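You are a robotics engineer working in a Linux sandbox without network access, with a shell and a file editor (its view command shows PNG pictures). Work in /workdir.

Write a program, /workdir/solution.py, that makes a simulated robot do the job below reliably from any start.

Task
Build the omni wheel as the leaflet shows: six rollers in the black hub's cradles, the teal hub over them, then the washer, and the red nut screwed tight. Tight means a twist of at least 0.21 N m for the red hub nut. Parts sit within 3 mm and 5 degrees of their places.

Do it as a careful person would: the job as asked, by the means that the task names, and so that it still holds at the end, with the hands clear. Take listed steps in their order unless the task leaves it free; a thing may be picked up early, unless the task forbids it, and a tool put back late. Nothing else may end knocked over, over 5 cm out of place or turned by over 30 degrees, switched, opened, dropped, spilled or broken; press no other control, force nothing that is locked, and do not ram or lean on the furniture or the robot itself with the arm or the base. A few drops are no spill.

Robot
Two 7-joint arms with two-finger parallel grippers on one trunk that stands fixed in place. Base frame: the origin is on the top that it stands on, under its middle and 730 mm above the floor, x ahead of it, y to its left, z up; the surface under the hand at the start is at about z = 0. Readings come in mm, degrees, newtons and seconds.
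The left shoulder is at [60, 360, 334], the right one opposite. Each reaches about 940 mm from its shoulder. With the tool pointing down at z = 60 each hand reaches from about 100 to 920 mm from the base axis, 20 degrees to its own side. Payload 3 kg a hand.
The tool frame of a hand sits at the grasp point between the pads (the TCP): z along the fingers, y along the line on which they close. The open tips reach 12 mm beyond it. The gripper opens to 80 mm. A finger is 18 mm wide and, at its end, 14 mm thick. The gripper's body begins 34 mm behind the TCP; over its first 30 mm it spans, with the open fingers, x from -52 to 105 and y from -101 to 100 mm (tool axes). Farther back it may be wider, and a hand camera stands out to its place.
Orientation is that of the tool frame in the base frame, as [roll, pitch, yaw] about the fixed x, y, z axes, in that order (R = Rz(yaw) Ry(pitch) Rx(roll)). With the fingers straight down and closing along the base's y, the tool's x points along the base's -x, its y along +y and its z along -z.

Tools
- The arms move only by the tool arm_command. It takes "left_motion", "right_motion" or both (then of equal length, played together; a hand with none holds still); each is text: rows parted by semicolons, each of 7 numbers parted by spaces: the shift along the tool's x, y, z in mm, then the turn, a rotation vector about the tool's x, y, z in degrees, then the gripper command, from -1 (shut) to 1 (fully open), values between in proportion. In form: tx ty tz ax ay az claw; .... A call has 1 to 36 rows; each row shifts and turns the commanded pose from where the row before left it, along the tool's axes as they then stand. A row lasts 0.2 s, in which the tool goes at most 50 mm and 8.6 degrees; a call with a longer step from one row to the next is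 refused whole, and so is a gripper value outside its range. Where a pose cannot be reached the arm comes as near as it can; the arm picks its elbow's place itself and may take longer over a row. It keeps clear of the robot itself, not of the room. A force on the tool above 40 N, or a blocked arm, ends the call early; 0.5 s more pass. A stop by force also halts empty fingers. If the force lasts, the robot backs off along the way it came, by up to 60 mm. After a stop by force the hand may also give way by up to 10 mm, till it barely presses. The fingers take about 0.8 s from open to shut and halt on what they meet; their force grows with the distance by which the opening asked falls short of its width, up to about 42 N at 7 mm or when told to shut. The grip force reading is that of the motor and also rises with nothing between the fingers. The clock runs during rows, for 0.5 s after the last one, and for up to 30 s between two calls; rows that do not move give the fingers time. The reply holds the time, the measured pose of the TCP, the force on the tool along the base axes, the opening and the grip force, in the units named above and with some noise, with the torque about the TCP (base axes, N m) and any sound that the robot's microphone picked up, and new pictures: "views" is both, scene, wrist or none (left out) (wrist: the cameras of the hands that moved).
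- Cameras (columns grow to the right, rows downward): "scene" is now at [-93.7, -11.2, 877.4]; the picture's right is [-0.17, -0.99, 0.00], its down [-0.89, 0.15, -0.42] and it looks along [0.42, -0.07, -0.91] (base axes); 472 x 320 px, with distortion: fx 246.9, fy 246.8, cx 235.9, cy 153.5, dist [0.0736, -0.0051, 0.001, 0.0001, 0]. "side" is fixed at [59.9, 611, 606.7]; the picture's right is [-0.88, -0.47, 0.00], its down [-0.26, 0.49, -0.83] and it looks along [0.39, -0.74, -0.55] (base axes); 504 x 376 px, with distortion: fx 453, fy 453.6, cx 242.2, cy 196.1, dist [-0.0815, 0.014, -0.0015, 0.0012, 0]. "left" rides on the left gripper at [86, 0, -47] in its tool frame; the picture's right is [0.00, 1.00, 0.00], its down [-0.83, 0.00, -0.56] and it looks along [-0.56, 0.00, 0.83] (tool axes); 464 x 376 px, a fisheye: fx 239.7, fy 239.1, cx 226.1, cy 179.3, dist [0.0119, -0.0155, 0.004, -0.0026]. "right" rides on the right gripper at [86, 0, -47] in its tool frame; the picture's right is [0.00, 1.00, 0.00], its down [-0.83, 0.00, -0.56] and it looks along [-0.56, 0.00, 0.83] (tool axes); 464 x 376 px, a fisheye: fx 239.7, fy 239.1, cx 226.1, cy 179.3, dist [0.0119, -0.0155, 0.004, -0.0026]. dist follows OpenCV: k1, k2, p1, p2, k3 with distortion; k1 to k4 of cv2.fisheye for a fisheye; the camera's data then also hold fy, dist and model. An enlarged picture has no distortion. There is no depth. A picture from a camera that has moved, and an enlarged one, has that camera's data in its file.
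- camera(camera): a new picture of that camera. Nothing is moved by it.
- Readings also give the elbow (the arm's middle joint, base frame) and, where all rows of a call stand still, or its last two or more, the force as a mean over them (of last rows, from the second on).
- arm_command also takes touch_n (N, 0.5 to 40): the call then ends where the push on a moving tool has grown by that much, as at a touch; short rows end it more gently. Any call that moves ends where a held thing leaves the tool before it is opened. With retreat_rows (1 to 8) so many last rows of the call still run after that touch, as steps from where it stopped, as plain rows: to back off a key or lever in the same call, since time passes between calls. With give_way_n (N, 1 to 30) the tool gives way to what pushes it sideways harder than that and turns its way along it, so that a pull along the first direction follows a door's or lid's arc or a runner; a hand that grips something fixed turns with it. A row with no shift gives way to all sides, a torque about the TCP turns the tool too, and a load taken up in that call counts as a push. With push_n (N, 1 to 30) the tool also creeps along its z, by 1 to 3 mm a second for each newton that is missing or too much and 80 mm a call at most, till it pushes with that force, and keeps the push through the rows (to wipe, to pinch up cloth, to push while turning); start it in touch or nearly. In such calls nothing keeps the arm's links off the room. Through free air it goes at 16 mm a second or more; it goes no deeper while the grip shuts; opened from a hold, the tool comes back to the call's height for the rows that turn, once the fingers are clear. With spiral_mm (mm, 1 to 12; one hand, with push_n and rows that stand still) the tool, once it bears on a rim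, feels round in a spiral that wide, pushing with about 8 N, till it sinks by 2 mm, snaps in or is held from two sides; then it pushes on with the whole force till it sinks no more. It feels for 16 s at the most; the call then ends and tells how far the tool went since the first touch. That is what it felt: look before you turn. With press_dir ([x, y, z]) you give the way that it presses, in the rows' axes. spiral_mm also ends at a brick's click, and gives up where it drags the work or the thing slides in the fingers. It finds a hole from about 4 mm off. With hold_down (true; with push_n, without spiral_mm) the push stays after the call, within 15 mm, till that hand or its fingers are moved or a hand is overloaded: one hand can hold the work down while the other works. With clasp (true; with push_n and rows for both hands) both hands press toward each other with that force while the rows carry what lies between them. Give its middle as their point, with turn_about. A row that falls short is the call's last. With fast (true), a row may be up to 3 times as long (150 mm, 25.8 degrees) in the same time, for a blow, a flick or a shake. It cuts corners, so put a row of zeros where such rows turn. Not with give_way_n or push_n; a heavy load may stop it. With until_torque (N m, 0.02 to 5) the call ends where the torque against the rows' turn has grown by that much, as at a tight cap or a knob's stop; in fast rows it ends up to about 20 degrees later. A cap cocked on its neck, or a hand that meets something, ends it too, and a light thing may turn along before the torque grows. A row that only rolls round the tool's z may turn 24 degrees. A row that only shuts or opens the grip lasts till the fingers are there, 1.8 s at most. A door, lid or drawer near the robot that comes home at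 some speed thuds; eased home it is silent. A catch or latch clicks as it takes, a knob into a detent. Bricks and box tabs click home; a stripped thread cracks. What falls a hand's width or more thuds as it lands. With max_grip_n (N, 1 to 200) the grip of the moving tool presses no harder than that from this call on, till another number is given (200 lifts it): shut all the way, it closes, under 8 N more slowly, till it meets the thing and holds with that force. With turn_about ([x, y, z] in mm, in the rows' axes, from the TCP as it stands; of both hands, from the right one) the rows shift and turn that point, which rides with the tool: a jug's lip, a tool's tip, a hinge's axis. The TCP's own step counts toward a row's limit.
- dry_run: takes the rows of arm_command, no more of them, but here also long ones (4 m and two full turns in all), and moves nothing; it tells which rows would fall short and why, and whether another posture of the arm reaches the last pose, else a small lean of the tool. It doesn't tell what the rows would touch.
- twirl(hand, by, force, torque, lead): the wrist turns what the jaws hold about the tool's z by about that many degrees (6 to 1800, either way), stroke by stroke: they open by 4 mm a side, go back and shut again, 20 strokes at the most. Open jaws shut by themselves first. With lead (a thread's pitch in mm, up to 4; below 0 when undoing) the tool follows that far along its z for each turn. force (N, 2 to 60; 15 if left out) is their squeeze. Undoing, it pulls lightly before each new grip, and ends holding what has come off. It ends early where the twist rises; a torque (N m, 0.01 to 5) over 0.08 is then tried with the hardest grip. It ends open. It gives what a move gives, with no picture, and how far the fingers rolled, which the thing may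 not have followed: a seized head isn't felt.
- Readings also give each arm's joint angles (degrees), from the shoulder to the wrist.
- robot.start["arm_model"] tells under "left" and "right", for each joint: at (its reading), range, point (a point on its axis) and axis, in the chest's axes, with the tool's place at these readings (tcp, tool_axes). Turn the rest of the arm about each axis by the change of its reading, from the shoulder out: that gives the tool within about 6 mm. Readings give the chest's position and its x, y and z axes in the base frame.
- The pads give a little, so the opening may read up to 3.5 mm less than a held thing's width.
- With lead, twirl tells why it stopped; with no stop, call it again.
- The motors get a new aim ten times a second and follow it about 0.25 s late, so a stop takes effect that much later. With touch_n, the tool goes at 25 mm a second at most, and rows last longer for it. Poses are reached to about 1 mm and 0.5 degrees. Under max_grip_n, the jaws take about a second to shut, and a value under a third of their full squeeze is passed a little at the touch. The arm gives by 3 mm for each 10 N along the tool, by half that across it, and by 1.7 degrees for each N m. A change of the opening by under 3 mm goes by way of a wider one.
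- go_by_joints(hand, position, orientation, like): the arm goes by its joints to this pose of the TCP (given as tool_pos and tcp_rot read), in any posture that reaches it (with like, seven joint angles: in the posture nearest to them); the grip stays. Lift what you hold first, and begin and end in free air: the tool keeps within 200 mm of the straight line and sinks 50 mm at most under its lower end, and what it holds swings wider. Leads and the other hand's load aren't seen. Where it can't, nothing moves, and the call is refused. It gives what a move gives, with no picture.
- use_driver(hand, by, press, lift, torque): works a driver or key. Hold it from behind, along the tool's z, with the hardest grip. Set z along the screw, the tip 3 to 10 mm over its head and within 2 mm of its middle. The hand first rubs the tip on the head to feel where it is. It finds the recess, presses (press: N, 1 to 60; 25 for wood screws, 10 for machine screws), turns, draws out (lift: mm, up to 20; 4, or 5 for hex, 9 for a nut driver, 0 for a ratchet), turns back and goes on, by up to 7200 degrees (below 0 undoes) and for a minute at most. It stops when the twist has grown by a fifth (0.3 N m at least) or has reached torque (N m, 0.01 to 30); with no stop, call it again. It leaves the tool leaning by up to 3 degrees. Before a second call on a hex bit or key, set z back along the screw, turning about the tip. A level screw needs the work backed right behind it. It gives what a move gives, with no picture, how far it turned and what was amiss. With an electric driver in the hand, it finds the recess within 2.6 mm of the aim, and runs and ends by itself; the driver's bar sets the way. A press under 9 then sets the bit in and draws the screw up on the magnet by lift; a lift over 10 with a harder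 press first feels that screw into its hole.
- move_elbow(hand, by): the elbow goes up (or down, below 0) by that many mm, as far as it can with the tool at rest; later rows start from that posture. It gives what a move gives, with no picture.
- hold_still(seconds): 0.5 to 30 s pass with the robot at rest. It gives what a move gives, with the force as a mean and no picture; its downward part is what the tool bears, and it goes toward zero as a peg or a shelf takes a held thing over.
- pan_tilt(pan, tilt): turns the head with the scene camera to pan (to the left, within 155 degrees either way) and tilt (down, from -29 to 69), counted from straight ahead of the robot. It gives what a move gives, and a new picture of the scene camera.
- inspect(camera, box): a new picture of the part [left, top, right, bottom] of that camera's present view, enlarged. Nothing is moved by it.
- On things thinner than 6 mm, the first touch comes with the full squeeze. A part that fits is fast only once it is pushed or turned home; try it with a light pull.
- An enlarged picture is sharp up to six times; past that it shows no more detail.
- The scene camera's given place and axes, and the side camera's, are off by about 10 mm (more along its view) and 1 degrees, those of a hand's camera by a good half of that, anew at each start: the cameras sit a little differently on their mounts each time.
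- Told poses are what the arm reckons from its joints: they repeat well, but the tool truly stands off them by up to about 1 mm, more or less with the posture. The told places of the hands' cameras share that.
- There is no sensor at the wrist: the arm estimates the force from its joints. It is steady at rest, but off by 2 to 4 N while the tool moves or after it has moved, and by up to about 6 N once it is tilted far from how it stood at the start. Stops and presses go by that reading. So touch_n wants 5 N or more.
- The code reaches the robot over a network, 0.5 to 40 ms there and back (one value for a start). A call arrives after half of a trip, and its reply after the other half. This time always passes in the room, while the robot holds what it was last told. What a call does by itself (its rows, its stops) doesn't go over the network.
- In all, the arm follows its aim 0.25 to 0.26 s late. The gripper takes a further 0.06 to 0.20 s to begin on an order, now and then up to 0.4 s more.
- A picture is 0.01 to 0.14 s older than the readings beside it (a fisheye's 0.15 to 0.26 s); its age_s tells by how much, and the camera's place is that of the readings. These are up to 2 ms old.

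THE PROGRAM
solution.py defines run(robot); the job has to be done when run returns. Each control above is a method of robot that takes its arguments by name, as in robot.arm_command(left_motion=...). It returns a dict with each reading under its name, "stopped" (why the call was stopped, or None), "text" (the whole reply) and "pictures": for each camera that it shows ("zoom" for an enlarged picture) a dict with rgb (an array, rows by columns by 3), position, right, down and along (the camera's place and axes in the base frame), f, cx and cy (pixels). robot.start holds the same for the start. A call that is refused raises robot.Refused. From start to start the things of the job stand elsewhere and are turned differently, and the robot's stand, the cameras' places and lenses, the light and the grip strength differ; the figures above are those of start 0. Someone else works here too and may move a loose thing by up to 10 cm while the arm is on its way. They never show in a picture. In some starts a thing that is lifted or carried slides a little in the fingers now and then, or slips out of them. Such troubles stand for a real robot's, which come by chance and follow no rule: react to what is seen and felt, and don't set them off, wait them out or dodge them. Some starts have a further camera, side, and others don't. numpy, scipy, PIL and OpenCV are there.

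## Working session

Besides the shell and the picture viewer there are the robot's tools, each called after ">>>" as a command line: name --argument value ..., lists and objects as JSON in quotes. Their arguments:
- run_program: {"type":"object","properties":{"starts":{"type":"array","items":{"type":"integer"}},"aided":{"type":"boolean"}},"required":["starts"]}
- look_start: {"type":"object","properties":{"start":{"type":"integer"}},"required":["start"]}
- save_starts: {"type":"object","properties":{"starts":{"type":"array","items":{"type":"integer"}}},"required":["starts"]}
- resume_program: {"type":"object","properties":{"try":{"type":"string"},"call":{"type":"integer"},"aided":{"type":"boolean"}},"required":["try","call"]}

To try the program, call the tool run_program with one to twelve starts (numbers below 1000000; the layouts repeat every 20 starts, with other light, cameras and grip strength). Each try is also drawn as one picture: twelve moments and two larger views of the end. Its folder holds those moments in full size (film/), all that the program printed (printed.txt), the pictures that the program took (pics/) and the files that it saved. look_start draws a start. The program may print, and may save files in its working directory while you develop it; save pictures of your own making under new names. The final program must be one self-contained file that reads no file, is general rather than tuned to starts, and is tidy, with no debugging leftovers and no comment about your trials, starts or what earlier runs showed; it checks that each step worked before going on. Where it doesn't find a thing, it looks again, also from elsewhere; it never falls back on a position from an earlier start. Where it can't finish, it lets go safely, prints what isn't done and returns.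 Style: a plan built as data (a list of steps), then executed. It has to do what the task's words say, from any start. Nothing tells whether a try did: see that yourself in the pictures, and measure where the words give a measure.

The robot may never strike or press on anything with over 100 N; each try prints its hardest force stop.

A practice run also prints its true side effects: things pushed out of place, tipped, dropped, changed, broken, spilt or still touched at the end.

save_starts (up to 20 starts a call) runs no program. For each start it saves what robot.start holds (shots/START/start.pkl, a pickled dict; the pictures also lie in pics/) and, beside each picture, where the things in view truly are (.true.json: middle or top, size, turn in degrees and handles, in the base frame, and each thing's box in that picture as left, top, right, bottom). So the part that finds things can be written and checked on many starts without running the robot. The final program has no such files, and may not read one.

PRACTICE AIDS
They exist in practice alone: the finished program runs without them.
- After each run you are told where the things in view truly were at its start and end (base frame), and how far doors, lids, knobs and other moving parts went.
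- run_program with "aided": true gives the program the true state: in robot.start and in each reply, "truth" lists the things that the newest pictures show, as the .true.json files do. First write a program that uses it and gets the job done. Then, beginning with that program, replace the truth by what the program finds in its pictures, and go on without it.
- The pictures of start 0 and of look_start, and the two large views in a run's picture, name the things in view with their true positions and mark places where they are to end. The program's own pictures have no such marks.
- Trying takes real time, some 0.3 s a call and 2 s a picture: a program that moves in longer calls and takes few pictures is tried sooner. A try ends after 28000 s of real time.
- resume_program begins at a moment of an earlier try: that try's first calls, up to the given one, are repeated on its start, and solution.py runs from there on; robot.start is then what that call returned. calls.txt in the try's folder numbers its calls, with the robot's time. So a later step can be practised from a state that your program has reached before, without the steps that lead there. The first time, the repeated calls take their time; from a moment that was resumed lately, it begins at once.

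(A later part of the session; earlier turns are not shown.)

```bash
cd /workdir && cat src/d_world.py dev/harness.py
```

```text
# ---------------------------------------------------------------- solids and clearance

def box(xs, ys, zs, rounding=0.0):
    """A solid: its pose, its half sizes and the radius of its upright edges."""
    low, high = np.transpose([xs, ys, zs]).astype(float)
    return pose((low + high) / 2), (high - low) / 2, rounding


def post(x, y, radius, bottom, top):
    return box((x - radius, x + radius), (y - radius, y + radius), (bottom, top), radius)


def rod(a, b, radius):
    a, b = np.array(a, float), np.array(b, float)
    axes = Rotation.align_vectors([unit(b - a)], [UP])[0].as_matrix()
    return pose((a + b) / 2, axes), np.array([radius, radius, norm(b - a) / 2]), radius


def moved(T, solids):
    return [(T @ P, half, rounding) for P, half, rounding in solids]


def swollen(solids, by):
    return [(P, half + by, rounding + by) for P, half, rounding in solids]


def corners_of(solid):
    P, half, _ = solid
    return apply(P, block(*np.c_[-half, half]))


def standing(solids):
    """The solids that rise above the board."""
    return [solid for solid in solids if corners_of(solid)[:, 2].max() > BOARD_TOP + 1]


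class Obstacles:
    def __init__(self, solids):
        self.back = np.array([inv(P) for P, _, _ in solids])
        self.half = np.array([half for _, half, _ in solids])
        self.rounding = np.array([rounding for _, _, rounding in solids])

    def distances(self, points, which=slice(None)):
        back, rounding = self.back[which], self.rounding[which, None]
        over = np.abs(points @ back[:, :3, :3].transpose(0, 2, 1) + back[:, None, :3, 3]) - self.half[which, None]
        beside = beyond_corner(over[..., 0] + rounding, over[..., 1] + rounding) - rounding
        return beyond_corner(beside, over[..., 2])

    def clearance(self, balls, T=np.eye(4)):
        """The least gap to a cloud of balls (x, y, z, radius) at pose T, up to 20 mm."""
        points = apply(T, balls[:, :3])
        middle = points.mean(0)
        near = self.distances(middle[None])[:, 0] < (norm(points - middle) + balls[:, 3]).max() + 20
        return (self.distances(points, near) - balls[:, 3]).min(initial=20.0)


def beyond_corner(a, b):
    return np.hypot(np.maximum(a, 0), np.maximum(b, 0)) + np.minimum(np.maximum(a, b), 0)


def balls(points, radius):
    return np.c_[points, np.full(len(points), radius)]


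def shell(xs, ys, zs, step):
    """Points over the faces of a box."""
    axes = [np.linspace(a, b, math.ceil(abs(b - a) / step) + 1) for a, b in (xs, ys, zs)]
    points = block(*axes)
    return points[((points == points.min(0)) | (points == points.max(0))).any(1)]


FINGERTIP = np.vstack([block((-9, 9), np.linspace(0, 14.5, 10), [12]), block(np.linspace(-9, 9, 13), (0, 14.5), [12])])
FINGER = np.vstack([balls(FINGERTIP, 0), *(
    balls(shell((-9, 9), (0, np.interp(z, (-22, -6), (26, 14.5))), (z, z), 4.9), 0.0 if z > -8 else 1.0)
    for z in (12, 8, 4, 0, -6, -11, -16, -22, -28))])
PALM = np.vstack([balls(shell((-20, 20), (-101, 101), (-34, -34), 10), 4), balls(shell((-26, 26), (-101, 101), (-55, -115), 30), 6),
                  balls(shell((-52, -31), (-28, 28), (-44, -82), 14), 5), balls(shell((72, 106), (-12, 12), (-49, -83), 17), 5),
                  balls(lathe([(50, -105), (60, -135), (50, -165)], 10), 15)])


@functools.lru_cache(maxsize=64)
def gripper(opening):
    """The gripper as two clouds of balls in the tool frame."""
    finger = FINGER + [0, opening / 2, 0, 0]
    return [np.vstack([finger, finger * [1, -1, 1, 1]]), PALM]


def limbs(bones):
    """Balls along the arm from the elbow to the flange."""
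    return np.vstack([balls(np.linspace(bones[1], bones[2], 8), 70), balls(np.linspace(bones[2], bones[3], 3), 62)])


def arm_solids(hand):
    bones = hand.arm.bones(hand.posture)
    return ([rod(a - 60 * unit(b - a), b + 60 * unit(b - a), 70) for a, b in zip(bones, bones[1:])]
            + moved(hand.tool, [box((-60, 115), (-110, 110), (-210, 20))]))


# The robot itself; the arms keep 25 mm away from their bases.
POLE = [post(0, 0, 52, 0, 80), box((-120, 74), (-28, 28), (75, 108)),
        rod((0, 0, 0), (-20, 0, 250), 30), rod((-20, 0, 250), (-140, 0, 900), 35)]
ARM_BASES = {side: swollen(moved(pose([60, 360 * side, 0]), [
    box((-160, 28), (-98, 98), (0, 20)), box((-150, 0), (-78, 78), (0, 140)), post(0, 0, 77, 0, 60),
    post(0, 0, 68, 60, 200), post(0, 0, 80, 200, 300), rod((0, -125, 334), (0, 125, 334), 70)]), 25) for side in (1, -1)}

# The kit board and the black hub, about the foot of the hub's axis.
BOARD = box((-108, 92), (-290, 290), (0, BOARD_TOP))
BOARD_PEGS = [post(0, -145, 14.5, 8, 13), post(0, -145, 7.5, 8, 21), post(-38, -245, 4, 8, 16),
              post(40, -245, 10, 8, 17), post(40, -245, 4, 8, 22),
              *(box((x - 3, x + 3), (y - 6.2, y + 6.2), (8, 23)) for x in (-52, -16, 25, 61) for y in (118, 171.4, 225))]
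CRADLES = [solid for k in range(6) for solid in moved(turn('z', 60 * k), [
    box((36, 46), (-6.5, 6.5), (8, 22)), box((44, 51), (-10.5, 10.5), (8, 22))])]
JAW_EDGES = np.array([apply(turn('z', 60 * k), np.c_[edge, [21.6, 21.6]] * [side, 1, 1]) for k in range(6) for side in (1, -1)
                      for edge in ([(15.7, 35.2), (15.7, 39.6)], [(15.7, 39.6), (22.5, 39.6)], [(15.7, 35.2), (20, 35.2)],
                                   [(15.7, 44.45), (15.7, 48.5)], [(15.7, 44.45), (24, 44.45)], [(15.7, 48.5), (24, 44.85)])])
SPINDLE = [post(0, 0, 15, 8, 13.5), post(0, 0, 12, 8, 21), post(0, 0, 8, 8, 35.5), post(0, 0, 4, 8, 53)]
SPINDLE_BODY = lathe([(12, 8), (8, 36), (4, 53)])
SPOKES = [solid for k in range(3) for solid in moved(turn('z', 60 * k), [box((-50, 50), (-4.5, 4.5), (8, 14))])]
WORKSPACE = [box((-900, 900), (-1200, 1200), (-50, 0)), box((400, 900), (-1200, 1200), (0, 1200)),
             box((-110, 900), (640, 1200), (0, 1200))]
WHEEL_RADIUS, WHEEL_TOP = 52.0, 29.0
WASHER_POST = pose([40, -245, 18.5])

# The leaflet, about the middle of its front foot; LEAFLET_FACE has x to the right and y up the page.
LEAFLET_FACE = turn('y', 26.8) @ pose(axes=np.array([[0, 0, -1], [-1, 0, 0], [0, 1, 0]]))
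LEAFLET = moved(LEAFLET_FACE, [box((-211, 211), (2, 300), (-90, 0))])
LEAFLET_FIGURES = [(-150, 97, 11, 9), (-114, 129, 11, 9), (126, 68.5, 52, 52), (-25, 73, 67, 41), (-151, 47, 45, 29)]


# ---------------------------------------------------------------- the parts

Grip = namedtuple('Grip', 'cost hold width skew deeper')
Part = namedtuple('Part', 'kind pose')


def grips(width, level, bite, least, pitches, offsets, yaws=(0,), cost=0.0, skews=(0,)):
    """Ways to hold a part across its y axis at the height level, the tips reaching bite beyond it.

    With a skew, the closing fingers first swing the part round by that angle. A shallow grip goes deeper if it can."""
    return [Grip(cost + abs(pitch) / 10 + abs(offset) / 3 + abs(skew) / 15,
                 pose([offset, 0, TIP - max(least, bite - 9 * abs(math.sin(math.radians(pitch))))])
                 @ turn('y', 180 + pitch) @ turn('z', yaw) @ pose([0, 0, -level]), width, skew, 1.5 * (bite < 1.5))
            for pitch in pitches for offset in offsets for yaw in yaws for skew in skews]


def tilted(tilts, headings):
    return [turn('z', heading) @ turn('y', tilt) for tilt in tilts for heading in headings]


class Kind:
    """What is known of a part. In its own frame it lies flat, with its middle at the origin.

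    axis is its axis of symmetry, turns are the turns that leave it the same, and a fit better than sure is trusted."""

    def __init__(self, name, colour, pieces, solids, axis, turns, attitudes, grips, seats, pins=(), sure=0.6):
        self.name, self.colour, self.pieces, self.solids, self.axis, self.sure = name, colour, pieces, solids, axis, sure
        self.turns, self.attitudes, self.grips, self.seats, self.pins = np.array(turns), attitudes, grips, seats, pins
        self.points = np.vstack(pieces)
        self.radius = norm(self.points).max()
        self.balls = balls(np.vstack([self.points[::3], *pins]), 1.0)

    def bodies(self, T):
        return [apply(T, piece) for piece in self.pieces]


ROLLER = Kind(
    'roller', orange,
    [apply(turn('y', 90), lathe([(9.98 - 2.2 * (z / 15) ** 2, z) for z in np.linspace(-15, 15, 11)]))],
    [rod((-15, 0, 0), (15, 0, 0), 9), rod((-8, 0, 0), (8, 0, 0), 10), rod((-19.5, 0, 0), (19.5, 0, 0), 2)], 0,
    [turn('z', flip) @ turn('x', spin) for flip in (0, 180) for spin in range(-180, 180, 4)],
    tilted([0], range(0, 180, 15)) + tilted([35], range(0, 360, 30)),
    grips(20, 0, 4, 3, range(-40, 41, 10), (0, -3, 3, -6, 6, -9, 9))
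    + grips(20, 0, 1.3, 1.3, (0, -15, 15), (0, -6, 6), cost=7)
    + grips(39, 0, 4, 4, [0], (0, -5, 5), [90], cost=5) + grips(39, 0, 1.2, 1.2, [0], (0, -5, 5), [90], cost=9)
    + grips(20, 0, 4, 2, (0, -20, 20), [0], cost=9, skews=(-30, -15, 15, 30))
    + grips(20, 0, 1.3, 1.3, (-44, -37, -28, 28, 37, 44), (0, -9, 9), cost=8)
    + grips(20, 0, 1.3, 1.3, (0, -20, 20, -38, 38), [0], cost=12, skews=(-35, -18, 18, 35)),
    [turn('z', 30 + 60 * k) @ pose([42, 0, 19]) @ turn('z', 90) for k in range(6)],
    [block((15 * end, 19.5 * end), (-2, 2), (-2, 2)) for end in (1, -1)])
TEAL_HUB = Kind(
    'teal hub', teal,
    [lathe([(15.65, -7.5), (15.65, 7.5)]), *sixfold(block((12, 38), (-3.3, 3.3), (-7.5, -0.8))),
     *sixfold(np.vstack([block([x], (-w, w), (-7.5, -1)) for x, w in ((36.9, 3.4), (49.6, 10.15), (50.65, 0.1))]))],
    [post(0, 0, 16, -7.5, 7.5), *(s for k in range(6) for s in moved(turn('z', 60 * k), [
        box((0, 40), (-3, 3), (-7.5, -1)), box((39, 51), (-10, 10), (-7.5, -1))]))], 2,
    [turn('z', 60 * k) for k in range(6)], tilted([0], range(0, 60, 6)),
    grips(32, 4.5, 4, 0, range(-30, 31, 10), (0, -4, 4), (0, 15, 30, 45)), [pose([0, 0, 29.7])], sure=0.5)
WASHER = Kind(
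    'washer', None, [lathe([(14, -1.5), (14, 1.5)])], [post(0, 0, 14, -1.5, 1.5)], 2,
    [turn('z', spin) for spin in range(0, 360, 15)], [np.eye(4)] + tilted((15, 30), range(0, 360, 45)),
    grips(28, 0, 3.5, 2.5, range(-20, 21, 10), [0]) + grips(28, 0, 1, 1, [0], (0, -4, 4), cost=2),
    [pose([0, 0, 38.7])], sure=0.72)
WASHER_RIMS = [(13.56, 1.5, (-1, 1)), (14, 1.12, (0, 1)), (14, -1.12, (0.2, 1)), (5.19, 1.5, (-1, 1)), (4.35, 0.75, (-1, 0))]
NUT = Kind(
    'nut', red, [lathe([(13.05, -3.95), (13.75, -3.25), (13.75, 5.85), (13.05, 6.55)]), lathe([(8.6, -6.55), (8.6, -3.95)])],
    [post(0, 0, 14, -6.5, 6.5)], 2,
    [turn('z', spin) for spin in range(0, 360, 15)], [np.eye(4)] + tilted((20, 40), range(0, 360, 45)),
    grips(28, 1.5, 4.5, 2, range(-50, 51, 10), (0, -4, 4)) + grips(28, 2.2, 0, 0, range(-45, 46, 9), (0, -5, 5), cost=7),
    [pose([0, 0, 54.2])])
NUT_HOME = 46.5
KINDS = [ROLLER, TEAL_HUB, WASHER, NUT]


# ---- practice harness
import pickle, time as _time, traceback
class _Tap:
    def __init__(s, robot):
        for n in SIDES:
            if n not in robot.start['pictures']: robot.start['pictures'][n] = robot.camera(camera=n)['pictures'][n]
        s._r = robot; s.start = robot.start; s.Refused = robot.Refused; s.log = [('start', {}, robot.start)]; s.truth = robot.start.get('truth'); s.note = ''
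    def __getattr__(s, name):
        f = getattr(s._r, name)
        def call(**kw):
            try:
                o = f(**kw)
            except s.Refused as e:
                s.log.append((name, kw, {'refused': str(e)})); print('   REFUSED', name, e); raise
            s.log.append((name, dict(kw, note=s.note, state=_state()), o))
            if 'truth' in o: s.truth = o['truth']
            if o.get('stopped') and 'torque grew' not in o['stopped']: print('   [%d] %s stopped: %s' % (len(s.log) - 1, name, o['stopped'].split('; the commanded')[0].replace('the force on the tool changed by as much as was asked', 'touch')))
            if name in ('twirl',) or any('sound' in k or 'hear' in k for k in o):
                print('   [%d] %s:' % (len(s.log) - 1, name), ' | '.join(l for l in o['text'].split('\n') if not l.startswith(('left_', 'right_', 'chest', 'head', 'left j', 'right j'))))
            return o
        return call
_run = run
def run(robot):
    t = _Tap(robot); globals()['TAP'] = t
    try:
        _run(t)
    except Exception:
        traceback.print_exc(file=__import__('sys').stdout)
    finally:
        for n, kw, o in t.log:
            for p in o.get('pictures', {}).values():
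                if 'rgb' in p and not isinstance(p['rgb'], bytes):
                    p['rgb'] = cv2.imencode('.png', p['rgb'])[1].tobytes()
        pickle.dump(_FITS, open('fits.pkl', 'wb'))
        pickle.dump(t.log, open('log.pkl', 'wb'))
np.set_printoptions(suppress=True, precision=2, linewidth=170)
_NAMES = {'roller': 'orange roller', 'teal hub': 'teal upper hub', 'washer': 'steel hub washer', 'nut': 'red hub nut'}
def _true(kind, T):
    c = [t for t in (TAP.truth or []) if t['name'] == _NAMES[kind.name]]
    if not c: return 'no truth'
    t = min(c, key=lambda t: norm(np.array(t['centre']) - T[:3, 3]))
    return 'err %s true yaw %s tilt %s z %s' % (np.round(T[:3, 3] - t['centre'], 1), t['yaw'], t['tilt'], t['foot_top_z'])
def _desc(kind, T):
    tilt = 90 - angle(T[:3, 0], UP) if kind is ROLLER else angle(T[:3, 2], UP)
    return '%s %s yaw %.1f tilt %.1f' % (kind.name, np.round(T[:3, 3], 1), bearing(T[:3, 0]), tilt)
_FITS = []
def compare(tag, kind, T, share, hand=None):
    i = max(k for k, e in enumerate(TAP.log) if e[2].get('pictures')); h = JOB.hand
    _FITS.append(dict(i=i, tag=tag, kind=kind.name, T=T, share=share, mount=h.mount, tool=h.tool, fingers=h.fingers(), hub=JOB.bench.hub.copy(), truth=[t for t in (TAP.truth or []) if t['name'] == _NAMES[kind.name]]))
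    extra = ''
    if hand is not None:
        G = inv(hand.tool) @ T; extra = ' in hand %s axis %s' % (G[:3, 3], np.degrees(G[:3, kind.axis]).round(1))
    print('   [%d] %s %s share %.2f | %s%s' % (len(TAP.log) - 1, tag, _desc(kind, T), share, _true(kind, T), extra))
_shown = set()
def show(bench):
    for p in bench.parts:
        k = p.pose.tobytes()
        if k not in _shown and not bench.seated(p):
            _shown.add(k); print('   seen', _desc(p.kind, p.pose), '|', _true(p.kind, p.pose))
    print('[%d] survey t=%.0f cpu=%.0f: %d parts, %d seated' % (len(TAP.log) - 1, [o['clock'] for _, _, o in TAP.log if 'clock' in o][-1], _time.process_time(), len(bench.parts), sum(bench.seated(p) for p in bench.parts)))

JOB = None
_KINDS = {k.name: k for k in (ROLLER, TEAL_HUB, WASHER, NUT)}
def _state():
    j = JOB
    if j is None or j.bench is None: return None
    b = j.bench
    return dict(hand=j.hand and j.hand.name, hands=[(h.mount, h.calibrated, h.claw) for h in j.hands], hub=b.hub.copy(), play=b.play, leaflet=b.leaflet, bulky=b.bulky, parts=[(p.kind.name, p.pose) for p in b.parts])
def attach(job):
    globals()['JOB'] = job
    clock = job.robot.start.get('clock', 0)
    if clock > 1:
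        import json, os
        name = open('/workdir/dev/resume.txt').read().split()[0]
        if name == 'none': return
        log = pickle.load(open(f'/workdir/runs/{name}/log.pkl', 'rb'))
        k = min((i for i, e in enumerate(log) if 'clock' in e[2]), key=lambda i: abs(log[i][2]['clock'] - clock))
        st = log[min(k + 1, len(log) - 1)][1]['state']; print('restored', name, k, clock, log[k][2]['clock'])
        job.bench = b = Bench(st['hub']); b.play = st.get('play', np.eye(4)); b.leaflet = st['leaflet']; b.bulky = st['bulky']; b.parts = [Part(_KINDS[n], T) for n, T in st['parts']]
        for h, (m, c, claw) in zip(job.hands, log[k][1]['state']['hands']):
            h.mount, h.calibrated, h.claw = m, c, claw
            if h.name == st['hand']: job.hand = h
def tell(tag, h):
    T = {t['name']: t for t in (TAP.truth or [])}
    n, b = T.get('red hub nut', {}), T.get('black lower hub', {})
    print('   ', tag, h.read('tool_pos')[2], 'j7', h.posture[6], 'op', h.opening, h.read('grasp_force'), 'F', h.read('ft_force'), 'nut', n.get('yaw'), n.get('centre'), 'hub', b.get('yaw'), b.get('tilt'))
import builtins as _b
_LINES = []
def _print(*a, **k):
    import io
    f = io.StringIO(); _b.print(*a, file=f); _LINES.append(f.getvalue())
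_run2 = run
def run(robot):
    globals()['print'] = _print
    try:
        _run2(robot)
    finally:
        open('debug.txt', 'w').write(''.join(_LINES))
        msgs = Counter(l.split(': ', 1)[-1].strip()[:70] for l in _LINES if l[0] not in ' [' and not l.startswith(('plan', 'left m', 'right m')))
        _b.print('lowered', sum('lowered' in l for l in _LINES), 'picks', sum('gripped' in l for l in _LINES), 'cpu', round(_time.process_time()), dict(msgs))
_P = eval(open('/workdir/dev/inject.txt').read())
_move = Hand.move
_DROPPED = Counter()
def _move2(self, path, pace=25.0):
    global _RNG
    if '_RNG' not in globals(): _RNG = np.random.default_rng(int(abs(JOB.robot.start['left_tool_pos'][0]) * 10) + int(JOB.robot.start['pictures']['left']['f'] * 100))
    if JOB.load and pace == 40 and len(path) > 3 and _DROPPED[JOB.load.kind.name] < (2 if JOB.load.kind is ROLLER else 1) and _RNG.random() < _P.get(JOB.load.kind.name, 0):
        _DROPPED[JOB.load.kind.name] += 1
        k = int(len(path) * _RNG.uniform(0.2, 1.0)) + 1
        self.follow(path[:k], pace); print('   INJECT drop', JOB.load.kind.name, self.tool[:3, 3], 'in hub', (inv(JOB.bench.hub) @ self.tool)[:3, 3])
        self.open(self.opening + 5); self.shut(18)
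        raise Setback('injected drop of ' + JOB.load.kind.name)
    return _move(self, path, pace)
Hand.move = _move2
```

```bash
cd /workdir && cat src/e_see.py
```

```text
# ---------------------------------------------------------------- finding things

def blue(rgb):
    r, g, b = shares(rgb)
    return below(r - b, -0.03, 0.1)


def find_bulky(view, hub):
    """Solids for large dark things, such as a tote, that stand behind the board."""
    level, places = view.from_above(view.rgb.max(-1), apply(hub, [200, 0, 45]), 620, 5.0)
    near = apply(inv(hub), places)
    behind = (near[..., 0] > 105) & (near[..., 0] < 390) & (level > 0)
    mask = (behind & (level < 0.55 * np.median(level[behind]))).astype(np.uint8)
    mask = cv2.morphologyEx(mask, cv2.MORPH_OPEN, np.ones((4, 4), np.uint8))
    count, labels, stats, _ = cv2.connectedComponentsWithStats(mask)
    solids = []
    for label in 1 + np.flatnonzero(stats[1:, 4] * 25 > 12000):
        low, high = np.percentile(near[labels == label], (0.5, 99.5), axis=0)
        solids.append(box((low[0] - 5, high[0] + 5), (low[1] - 10, high[1] + 10), (0, 95)))
    return moved(hub, solids)


def find_leaflet(view, hub):
    """Pose of the leaflet behind the board, found by the outlines of its coloured figures, or None."""
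    r, g, b = shares(view.rgb)
    vivid = np.clip(np.abs(r - g - np.median(r - g)) / 0.25, 0, 1)

    def marks(grow):
        return apply(LEAFLET_FACE, np.vstack([circle(1, count=16) * [a + grow, b + grow, 0] + [x, y, 0]
                                              for x, y, a, b in LEAFLET_FIGURES]))

    def placed(x):
        return hub @ pose([x[0], x[1], 0]) @ turn('z', x[2])

    def contrast(image, points):
        values = view.sample(image, view.project(points))
        return values[..., :80].mean(-1) - values[..., 80:].mean(-1)

    coarse, fine = np.vstack([marks(-7), marks(9)]), np.vstack([marks(-3), marks(3)])
    blurred = cv2.GaussianBlur(vivid, (0, 0), 2 * view.focal[0] / view.eye[2])
    shifts = block(range(100, 281, 5), range(-140, 141, 5), [0])
    best = (-1, None)
    for yaw in range(-20, 21, 2):
        scores = contrast(blurred, apply(hub, apply(turn('z', yaw), coarse) + shifts[:, None]))
        best = max(best, (scores.max(), [*shifts[scores.argmax(), :2], yaw]))
    x = np.array(best[1])
    found = minimize(lambda v: -contrast(vivid, apply(placed(v), fine)), x, method='Nelder-Mead',
                     options={'initial_simplex': x + np.vstack([np.zeros(3), np.diag([3, 3, 1])]), 'xatol': 0.1})
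    return placed(found.x) if -found.fun > 0.25 else None


def board_yaw(view, hub):
    """The board's yaw, from its edges, or None."""
    def level(T):
        return np.r_[T[2, 3] / 0.5, T[:2, 2] / 0.003]

    T, share = fit_outline(view, [corners_of(BOARD)], blue, hub, level, (14, 10, 6, 4, 3))
    return bearing(T[:3, 0]) if share > 0.5 else None


def levelled(kind, T):
    """The same part, with its own z as nearly upward as its symmetry allows."""
    if kind.axis == 2:
        return T
    side = np.cross(UP, T[:3, 0])
    if norm(side) < 0.1:
        return T
    return pose(T[:3, 3], np.column_stack([T[:3, 0], unit(side), np.cross(T[:3, 0], unit(side))]))


def slant(kind, T):
    """How far a part is from lying flat, in degrees."""
    return abs(angle(T[:3, kind.axis], UP) - (90 if kind is ROLLER else 0))


def sits_in(kind, T, seat):
    """Whether a part is in a seat, heeding its symmetry; the nut may be anywhere down its thread."""
    off, askew = T[:3, 3] - seat[:3, 3], angle(T[:3, kind.axis], seat[:3, kind.axis])
    if kind is NUT:
        return norm(off[:2]) < 4 and -11 < off[2] < 5 and askew < 20
    if kind is ROLLER:
        askew = min(askew, 180 - askew)
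    if kind is TEAL_HUB:
        askew = max(askew, abs(wrap(bearing(T[:3, 0]) - bearing(seat[:3, 0]), 60)))
    return norm(off) < 2.4 and askew < (12 if kind is WASHER else 5)


def fit_part(view, kind, T, belief, screens, reaches=(4, 3, 2, 1, 0.6), attitudes=(np.eye(4),)):
    """The pose near T that best explains the picture, and how well it does, from 0 to about 1."""
    if kind is WASHER:
        ray = unit(T[:3, 3] - view.eye)
        starts = [pose(ray * further) @ T @ attitude for further in (0, -3, 3) for attitude in attitudes]
        T, match = fit_rims(view, WASHER_RIMS, starts, belief, screens, reaches[0])
        return T, match / 0.75
    return fit_outline(view, kind.pieces, kind.colour, T, belief, reaches,
                       lambda at: [*screens, *(apply(at, pin) for pin in kind.pins)])


def tinted(view, T):
    """Whether the teal hub shows where a washer at this pose would hide it."""
    return teal(view.sample(view.rgb, view.project(apply(T, circle(11, 1.5))))).mean() > 0.6


def near_to(expected, shift, swing):
    """The belief that a part is about where it is expected."""
    return lambda T: np.r_[(T[:3, 3] - expected[:3, 3]) / shift, rotvec(inv(expected) @ T) / swing]


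def ball_about(middle, radius):
    return middle + np.vstack([circle(radius, z, 12) for z in (-radius / 3, radius / 3)])


class Bench:
    """What has been seen on the table."""

    def __init__(self, hub):
        self.hub = hub
        self.play = np.eye(4)
        self.leaflet = None
        self.bulky = []
        self.parts = []

    def place_hub(self, hub):
        """Takes a new pose for the board and its hub; the parts in their seats go along."""
        self.parts = [Part(part.kind, hub @ inv(self.hub) @ part.pose) if self.seated(part) else part for part in self.parts]
        self.hub = hub

    def shift_hub(self, middle):
        self.place_hub(pose([*middle[:2], 0], self.hub[:3, :3]))

    def seats(self, kind):
        return [self.hub @ seat for seat in kind.seats]

    def seated(self, part):
        return any(sits_in(part.kind, part.pose, seat) for seat in self.seats(part.kind))

    def loose(self, kind):
        return [part for part in self.parts if part.kind is kind and not self.seated(part)]

    def free_seats(self, kind):
        return [seat for seat in self.seats(kind)
                if not any(part.kind is kind and sits_in(kind, part.pose, seat) for part in self.parts)]

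    def filled(self, kind):
        return not self.free_seats(kind)

    def on_top(self, kind):
        """The topmost part on the black hub that belongs over this kind, in a list of one or none."""
        later = [part for part in self.parts if part.kind in KINDS[KINDS.index(kind) + 1:]
                 and norm((part.pose - self.hub)[:2, 3]) < 50 and part.pose[2, 3] > 24]
        return sorted(later, key=lambda part: part.pose[2, 3])[-1:]

    def near(self, places, reach, other_than):
        """The loose parts of other kinds that come within reach of one of the places."""
        return [part for kind in KINDS if kind is not other_than for part in self.loose(kind)
                if any(norm((part.pose - T)[:2, 3]) < reach + kind.radius for T in places)]

    def forget(self, part):
        self.parts = [other for other in self.parts if other is not part]

    def furniture(self):
        return moved(self.hub, WORKSPACE) + self.bulky + (moved(self.leaflet, LEAFLET) if self.leaflet is not None else [])

    def solids(self, without=None):
        return (self.furniture() + moved(self.hub, [BOARD] + BOARD_PEGS + CRADLES + SPINDLE + SPOKES)
                + [solid for part in self.parts if part is not without for solid in moved(part.pose, part.kind.solids)])

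    def ground(self, points):
        """Height of the table or the board under the points."""
        over = np.abs(apply(inv(self.hub @ BOARD[0]), points)[..., :2]) - BOARD[1][:2]
        return BOARD_TOP * np.clip(0.5 - over.max(-1) / 3, 0, 1)

    def gap(self, kind, T):
        points = apply(T, np.vstack([kind.points, *kind.pins]))
        return (points[:, 2] - self.ground(points)).min()

    def resting(self, kind, T):
        return raised(T, -self.gap(kind, T))

    def bedded(self, view, T):
        """A washer's pose as seen, made to lie flat on the ground if it nearly does."""
        if slant(WASHER, T) > 9 or self.gap(WASHER, T) > 2.5:
            return T
        return pose(view.at_height(view.project(T[:3, 3]), self.resting(WASHER, pose(T[:3, 3]))[2, 3]))

    def on_wheel(self, T):
        return norm((T - self.hub)[:2, 3]) < WHEEL_RADIUS + 16

    def lies(self, kind):
        """The belief that a part rests on the ground or somewhere on the wheel, likely level."""
        def misses(T):
            gap = self.gap(kind, T)
            gap -= np.clip(gap, 0, WHEEL_TOP - 4) * self.on_wheel(T)
            return np.r_[3 * soft(gap / 1.5), (T[2, 0] if kind is ROLLER else T[:2, 2]) / 0.3]

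        return misses

    def search(self, view, kind, around, score, screens):
        """The pose of the part that best explains a score picture, or None."""
        spot = view.at_height(view.project(around), 15)
        matches = [slide_onto(view, kind.pieces, pose(spot) @ attitude, score) for attitude in kind.attitudes]
        fits = []
        for level in (True, False):
            for match, T in sorted((m for m in matches if (slant(kind, m[1]) < 1) == level), key=lambda m: -m[0])[:2]:
                if match > 0.45:
                    for _ in range(2):
                        T = pose(view.at_height(view.project(T[:3, 3]), self.resting(kind, T)[2, 3]), T[:3, :3])
                    fits.append(fit_part(view, kind, T, self.lies(kind), screens))
        for seat in self.free_seats(kind):
            shape = silhouette(view, kind.bodies(seat))
            if shape.any() and score[shape].mean() > 0.5:
                T, share = fit_part(view, kind, seat, near_to(seat, 1.5, 8), screens)
                fits.append((T, share * 1.15))
        T, share = max(fits, key=lambda fit: fit[1] - slant(kind, fit[0]) / 250, default=(None, 0))
        return levelled(kind, T) if share > 0.5 else None

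    def shadows(self, view, kind, swell):
        """Mask of the known parts of a kind and of the furniture that bears colours like theirs."""
        bodies = [body for part in self.parts if part.kind is kind for body in kind.bodies(part.pose)]
        page = apply(self.leaflet @ LEAFLET_FACE, shell((-205, 205), (12, 297), (0, 0), 20))
        return (silhouette(view, bodies, swell)
                | silhouette(view, [page] + [corners_of(solid) for solid in self.bulky]))

    def captive(self, part):
        """Whether a part is in its seat and under a later one."""
        return self.seated(part) and any(map(self.filled, KINDS[KINDS.index(part.kind) + 1:]))

    def still_there(self, view, part, screens):
        others = [body for other in self.parts if other.pose[2, 3] > part.pose[2, 3] + 3
                  for body in other.kind.bodies(other.pose)]
        shape = silhouette(view, part.kind.bodies(part.pose)) & ~silhouette(view, others + screens)
        return shape.sum() < 10 or part.kind.colour(view.rgb[shape]).mean() > (0.25 if self.seated(part) else 0.55)

    def update(self, hand):
        """Checks the known parts against a wide picture, and looks closer at what is new in it."""
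        wide, fingers = hand.view(), hand.fingers()
        self.parts = [part for part in self.parts
                      if part.kind is WASHER or self.captive(part) or self.still_there(wide, part, fingers)]
        coloured = (TEAL_HUB, NUT, ROLLER)
        likeliest = np.argmax([np.full(wide.rgb.shape[:2], 0.5), *(kind.colour(wide.rgb).round() for kind in coloured)], 0)
        for label, kind in enumerate(coloured, 1):
            mask = (likeliest == label) & ~self.shadows(wide, kind, 2)
            _, _, stats, middles = cv2.connectedComponentsWithStats(mask.astype(np.uint8))
            for pixels, middle in sorted(zip(stats[1:, 4], middles[1:]), key=lambda blob: -blob[0]):
                spot = wide.at_height(middle, 15)
                area = pixels * (norm(spot - wide.eye) / wide.focal[0]) ** 2
                x, y, _ = apply(inv(self.hub), spot)
                wanted = len(kind.seats) - sum(part.kind is kind for part in self.parts)
                if wanted > 0 and 0.2 < area / kind.radius ** 2 < 9 and -330 < x < 390 and abs(y) < 540:
                    view = hand.zoom(ball_about(spot, kind.radius + 35))
                    for _ in range(wanted):
                        T = self.search(view, kind, spot, kind.colour(view.rgb) * ~self.shadows(view, kind, 1), fingers)
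                        if T is None:
                            break
                        self.parts.append(Part(kind, T))

    def washer_guesses(self, hand):
        """Yields poses at which the washer may be: on its post, on the hub, then wherever the ground shows such a disc."""
        yield self.hub @ WASHER_POST
        yield from self.seats(WASHER)
        taken = Obstacles(standing(self.solids()))
        tiles = block(range(-150, 151, 150), range(-420, 331, 150), [0])
        for tile in tiles[np.argsort(norm(tiles - WASHER_POST[:3, 3] / 2), kind='stable')]:
            spots = apply(self.hub, tile + block(np.arange(-78, 79, 1.5), np.arange(-78, 79, 1.5), [0]))
            over_wheel = norm(spots[:, :2] - self.hub[:2, 3]) < WHEEL_RADIUS
            spots[:, 2] = np.where(over_wheel, WHEEL_TOP, self.ground(spots)) + 1.5
            middle = spots.mean(0)
            view = hand.zoom(middle + shell((-98, 98), (-98, 98), (0, 0), 50))
            points, normals = rim_points(view, WASHER_RIMS, pose(middle), [])
            if len(points) < 30:
                continue
            field = slopes(view, max(0.7, 0.7 * view.focal[0] / norm(middle - view.eye)))
            scores = edge_strength(field, view.project(spots[:, None] + points[::3]), normals[::3]).mean(1)
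            scores *= taken.distances(spots).min(0) > 1
            print('   tile', tile, scores.max().round(2), spots[scores.argmax()])  # DEV
            if scores.max() > 0.3:
                yield pose(spots[scores.argmax()])

    def find_washer(self, hand):
        for guess in self.washer_guesses(hand):
            view = hand.zoom(ball_about(guess[:3, 3], 30))
            T, share = fit_part(view, WASHER, guess, near_to(guess, 2, 6), hand.fingers(), [3])
            compare('find', WASHER, T, share)  # DEV
            if share > WASHER.sure and not tinted(view, T):
                self.parts.append(Part(WASHER, self.bedded(view, T)))
                return
```

```bash
cd /workdir && cat src/f_plan.py
```

```text
# ---------------------------------------------------------------- planning

STAND_OFF = 40.0
HUB_ROOM = 78.0
BRUSH = 2.5
Grasp = namedtuple('Grasp', 'cost tool grip opening')
Drop = namedtuple('Drop', 'cost tool place')


def leans(tools):
    return np.degrees(np.arccos(np.clip(-tools[:, 2, 2], -1, 1)))


def swings(T, tools):
    """The angles between a pose and many others."""
    return np.degrees(Rotation.from_matrix((inv(T) @ tools)[:, :3, :3]).magnitude())


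def crowding_cost(gap):
    """What a narrow gap counts against a move; to brush against something is the last resort."""
    return 0.7 * max(0, 3 - gap) + 4 * max(0, 1.3 - gap) + 16 * (gap < 0.1)


def glide(A, B, middle, long_way):
    """Poses from A to B: round the point middle, or straight if that is None; turning either way round."""
    spin = (B @ inv(A))[:3, :3]
    yaw = math.degrees(math.atan2(spin[1, 0] - spin[0, 1], spin[0, 0] + spin[1, 1]))
    lean = rotvec(inv(turn('z', yaw) @ A) @ B)
    yaw -= long_way * math.copysign(360, yaw)
    a, b = A[:3, 3], B[:3, 3]
    count = math.ceil(max(norm(b - a) / 20, (abs(yaw) + norm(lean)) / 7.5, 1))
    poses = []
    for s in np.arange(1, count + 1) / count:
        place = a + s * (b - a)
        if middle is not None:
            u, v = (a - middle)[:2], (b - middle)[:2]
            place[:2] = middle[:2] + unit((place - middle)[:2]) * (norm(u) + s * (norm(v) - norm(u)))
        poses.append(pose(place, (turn('z', yaw * s) @ A @ nudge([0, 0, 0, *(lean * s)]))[:3, :3]))
    return poses


class Planner:
    """Finds grasps, ways to set down, and routes for one hand, clear of everything but the given part."""

    def __init__(self, bench, hand, other, without=None):
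        self.bench, self.hand = bench, hand
        beside = arm_solids(other) if other else []
        self.solids = bench.solids(without)
        self.things = Obstacles(self.solids + POLE + ARM_BASES[1] + ARM_BASES[-1] + beside)
        self.large = Obstacles(bench.furniture() + POLE + beside)
        self.trunk = Obstacles(swollen(POLE[2:], 36) + ARM_BASES[-hand.side])

    def clearance(self, tools, clouds, enough=-np.inf):
        """The least gap to the clouds at any of the tool poses, or the first one found that is under enough."""
        least = 20.0
        for T, cloud in itertools.product(tools, clouds):
            least = min(least, self.things.clearance(cloud, T))
            if least < enough:
                break
        return least

    def arm_clear(self, q):
        return self.large.clearance(limbs(self.hand.arm.bones(q))) > 0

    def near_trunk(self, q):
        return self.trunk.clearance(limbs(self.hand.arm.bones(q))) < 0

    def best_first(self, costs, tools, above, judge):
        """Yields (cost, index, extra) for the usable tools, cheapest first.

        above gives the pose that a tool comes from; judge gives its clearance and the extra."""
        order = np.argsort(costs, kind='stable')
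        order = order[np.isfinite(costs[order]) & self.hand.arm.may_reach(tools[order])]
        found = []
        for first in range(0, len(order), 24):
            batch = order[first:first + 24]
            clear = [(i, gap, extra) for i in batch for gap, extra in [judge(i)] if gap > -BRUSH]
            if clear:
                postures, strain = self.hand.arm.solve([T for i, _, _ in clear for T in (tools[i], above(tools[i]))])
                found += [(costs[i] + worst + crowding_cost(gap) + 6 * self.near_trunk(q), i, extra)
                          for (i, gap, extra), q, worst in zip(clear, postures[::2], strain.reshape(-1, 2).max(1))
                          if np.isfinite(worst) and self.arm_clear(q)]
            found.sort(key=lambda entry: entry[0])
            while found and found[0][0] <= costs[batch[-1]] + 1:
                yield found.pop(0)
        yield from found

    def grasps(self, part, choices, near=None):
        """Yields the ways to pick up a part by the given grips, best first; near favours a tool pose."""
        kind = part.kind
        lying = part.pose
        if math.radians(slant(kind, lying)) * kind.radius < 2.1:
            lying = pose(lying[:3, 3]) @ turn('z', bearing(lying[:3, 0]))
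        tools = np.concatenate([swung(lying, grip.skew) @ kind.turns @ inv(grip.hold) for grip in choices])
        which = np.repeat(np.arange(len(choices)), len(kind.turns))
        lean = leans(tools)
        costs = np.where(lean < 58, np.array([grip.cost for grip in choices])[which] + lean / 12, np.inf)
        if near is not None:
            costs += swings(near, tools) / 20
        for T in self.hand.failed_grasps:
            costs += 4 * ((norm(tools[:, :3, 3] - T[:3, 3]) < 15) & (swings(T, tools) < 25))

        def judge(i):
            way = [backed(tools[i], by) for by in (0, 10, 22, STAND_OFF)]
            width = choices[which[i]].width + abs(choices[which[i]].skew) / 2
            snug = self.clearance(way, gripper(width + 5), -BRUSH)
            roomy = self.clearance(way, gripper(width + 10), 0) if snug > 0.1 else snug
            return (roomy, width + 10) if snug > 0.1 and roomy > min(snug - 0.5, 2) else (min(snug, 2), width + 5)

        for cost, i, opening in self.best_first(costs, tools, lambda T: backed(T, STAND_OFF), judge):
            yield Grasp(cost, tools[i], choices[which[i]], opening)

    def room_to_drop(self, kind, tool, width):
        """The least gap to the gripper as it sets a part down at this tool pose and backs away."""
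        way = [raised(tool, by) for by in (8 * (kind is WASHER), 15, 35)] + [backed(tool, by) for by in (15, STAND_OFF)]
        return self.clearance(way, gripper(width + 5), -BRUSH)

    def drops(self, kind, hold, width, places, near=None):
        """Yields the ways to set a held part down at one of the places, best first."""
        tools = np.concatenate([place @ kind.turns @ inv(hold) for place in places])
        lean = leans(tools)
        costs = np.where(lean < 52, lean / 15, np.inf)
        if near is not None:
            costs += swings(near, tools) / 150

        def judge(i):
            return self.room_to_drop(kind, tools[i], width), None

        for cost, i, _ in self.best_first(costs, tools, lambda T: raised(T, 35), judge):
            yield Drop(cost, tools[i], tools[i] @ hold)

    def spare_places(self, kind, hands):
        """Roomy places on the board where a part can lie flat, if possible within the reach of both hands."""
        spots = np.array([self.bench.hub @ pose([x, y, BOARD_TOP]) for x in range(-80, 51, 13) for y in range(-220, 131, 14)])
        disc = balls(np.vstack([circle(r, 0, 24) for r in np.linspace(3, kind.radius + 8 * (kind is not TEAL_HUB), 5)]), 0)
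        raised_things = Obstacles(standing(self.solids) + moved(self.bench.hub, [post(0, 0, HUB_ROOM, 0, 50)]))
        room = np.array([raised_things.clearance(disc, raised(T, 4)) for T in spots])
        shared = np.all([hand.arm.may_reach(np.array([downward(T[:3, 3] + UP * 80, 0) for T in spots])) for hand in hands], 0)
        best = [i for i in np.argsort(-room - 20 * shared, kind='stable') if room[i] > 3][:4]
        return [self.bench.resting(kind, spots[i] @ turn('z', yaw))
                for i in best for yaw in (range(0, 180, 30) if kind is ROLLER else [0])]

    def paths(self, goal):
        """Yields ways from where the hand is to goal: low ones first, then higher ones, and by way of the hub."""
        here, shoulder = self.hand.tool, self.hand.arm.points[1]
        for height in (None, 85, 120, 180, 250, 330):
            tops = [raised(T, height - T[2, 3]) for T in (here, goal)] if height else []
            ways = [(tops, shoulder), (tops, None)]
            if height:
                over_hub = [pose(self.bench.hub[:3, 3] + UP * height, T[:3, :3]) for T in tops]
                ways.append(([tops[0], *over_hub, tops[1]], None))
            for between, middle in ways:
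                stops = [here, *between, goal]
                for long_way in (False, True)[:1 + (apart(here, goal)[1] > 30)]:
                    yield [T for A, B in zip(stops, stops[1:])
                           for T in glide(A, B, middle, long_way and apart(A, B)[1] > 30)]

    def route(self, goal, load=None, beyond=()):
        """A clear path from where the hand is to goal, or None.

        load is a cloud of balls that the hand carries; beyond are poses that it must be able to go on to."""
        hand = self.hand
        clouds = gripper(hand.opening) + ([] if load is None else [load])
        at_ends = self.clearance([hand.tool, goal], clouds) - 0.5
        for gap in sorted({min(4.0, at_ends), min(0.0, at_ends)}, reverse=True):
            for path in self.paths(goal):
                if self.clearance(path, clouds, gap) >= gap:
                    postures = hand.arm.track(hand.posture, path)
                    if postures and all(self.arm_clear(q) for q in postures[::3]):
                        verdict = hand.dry_run(path, beyond)
                        if 'fall short' not in verdict:
                            return path
                        if 'no clear posture' in verdict:
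                            return None
        return None
```

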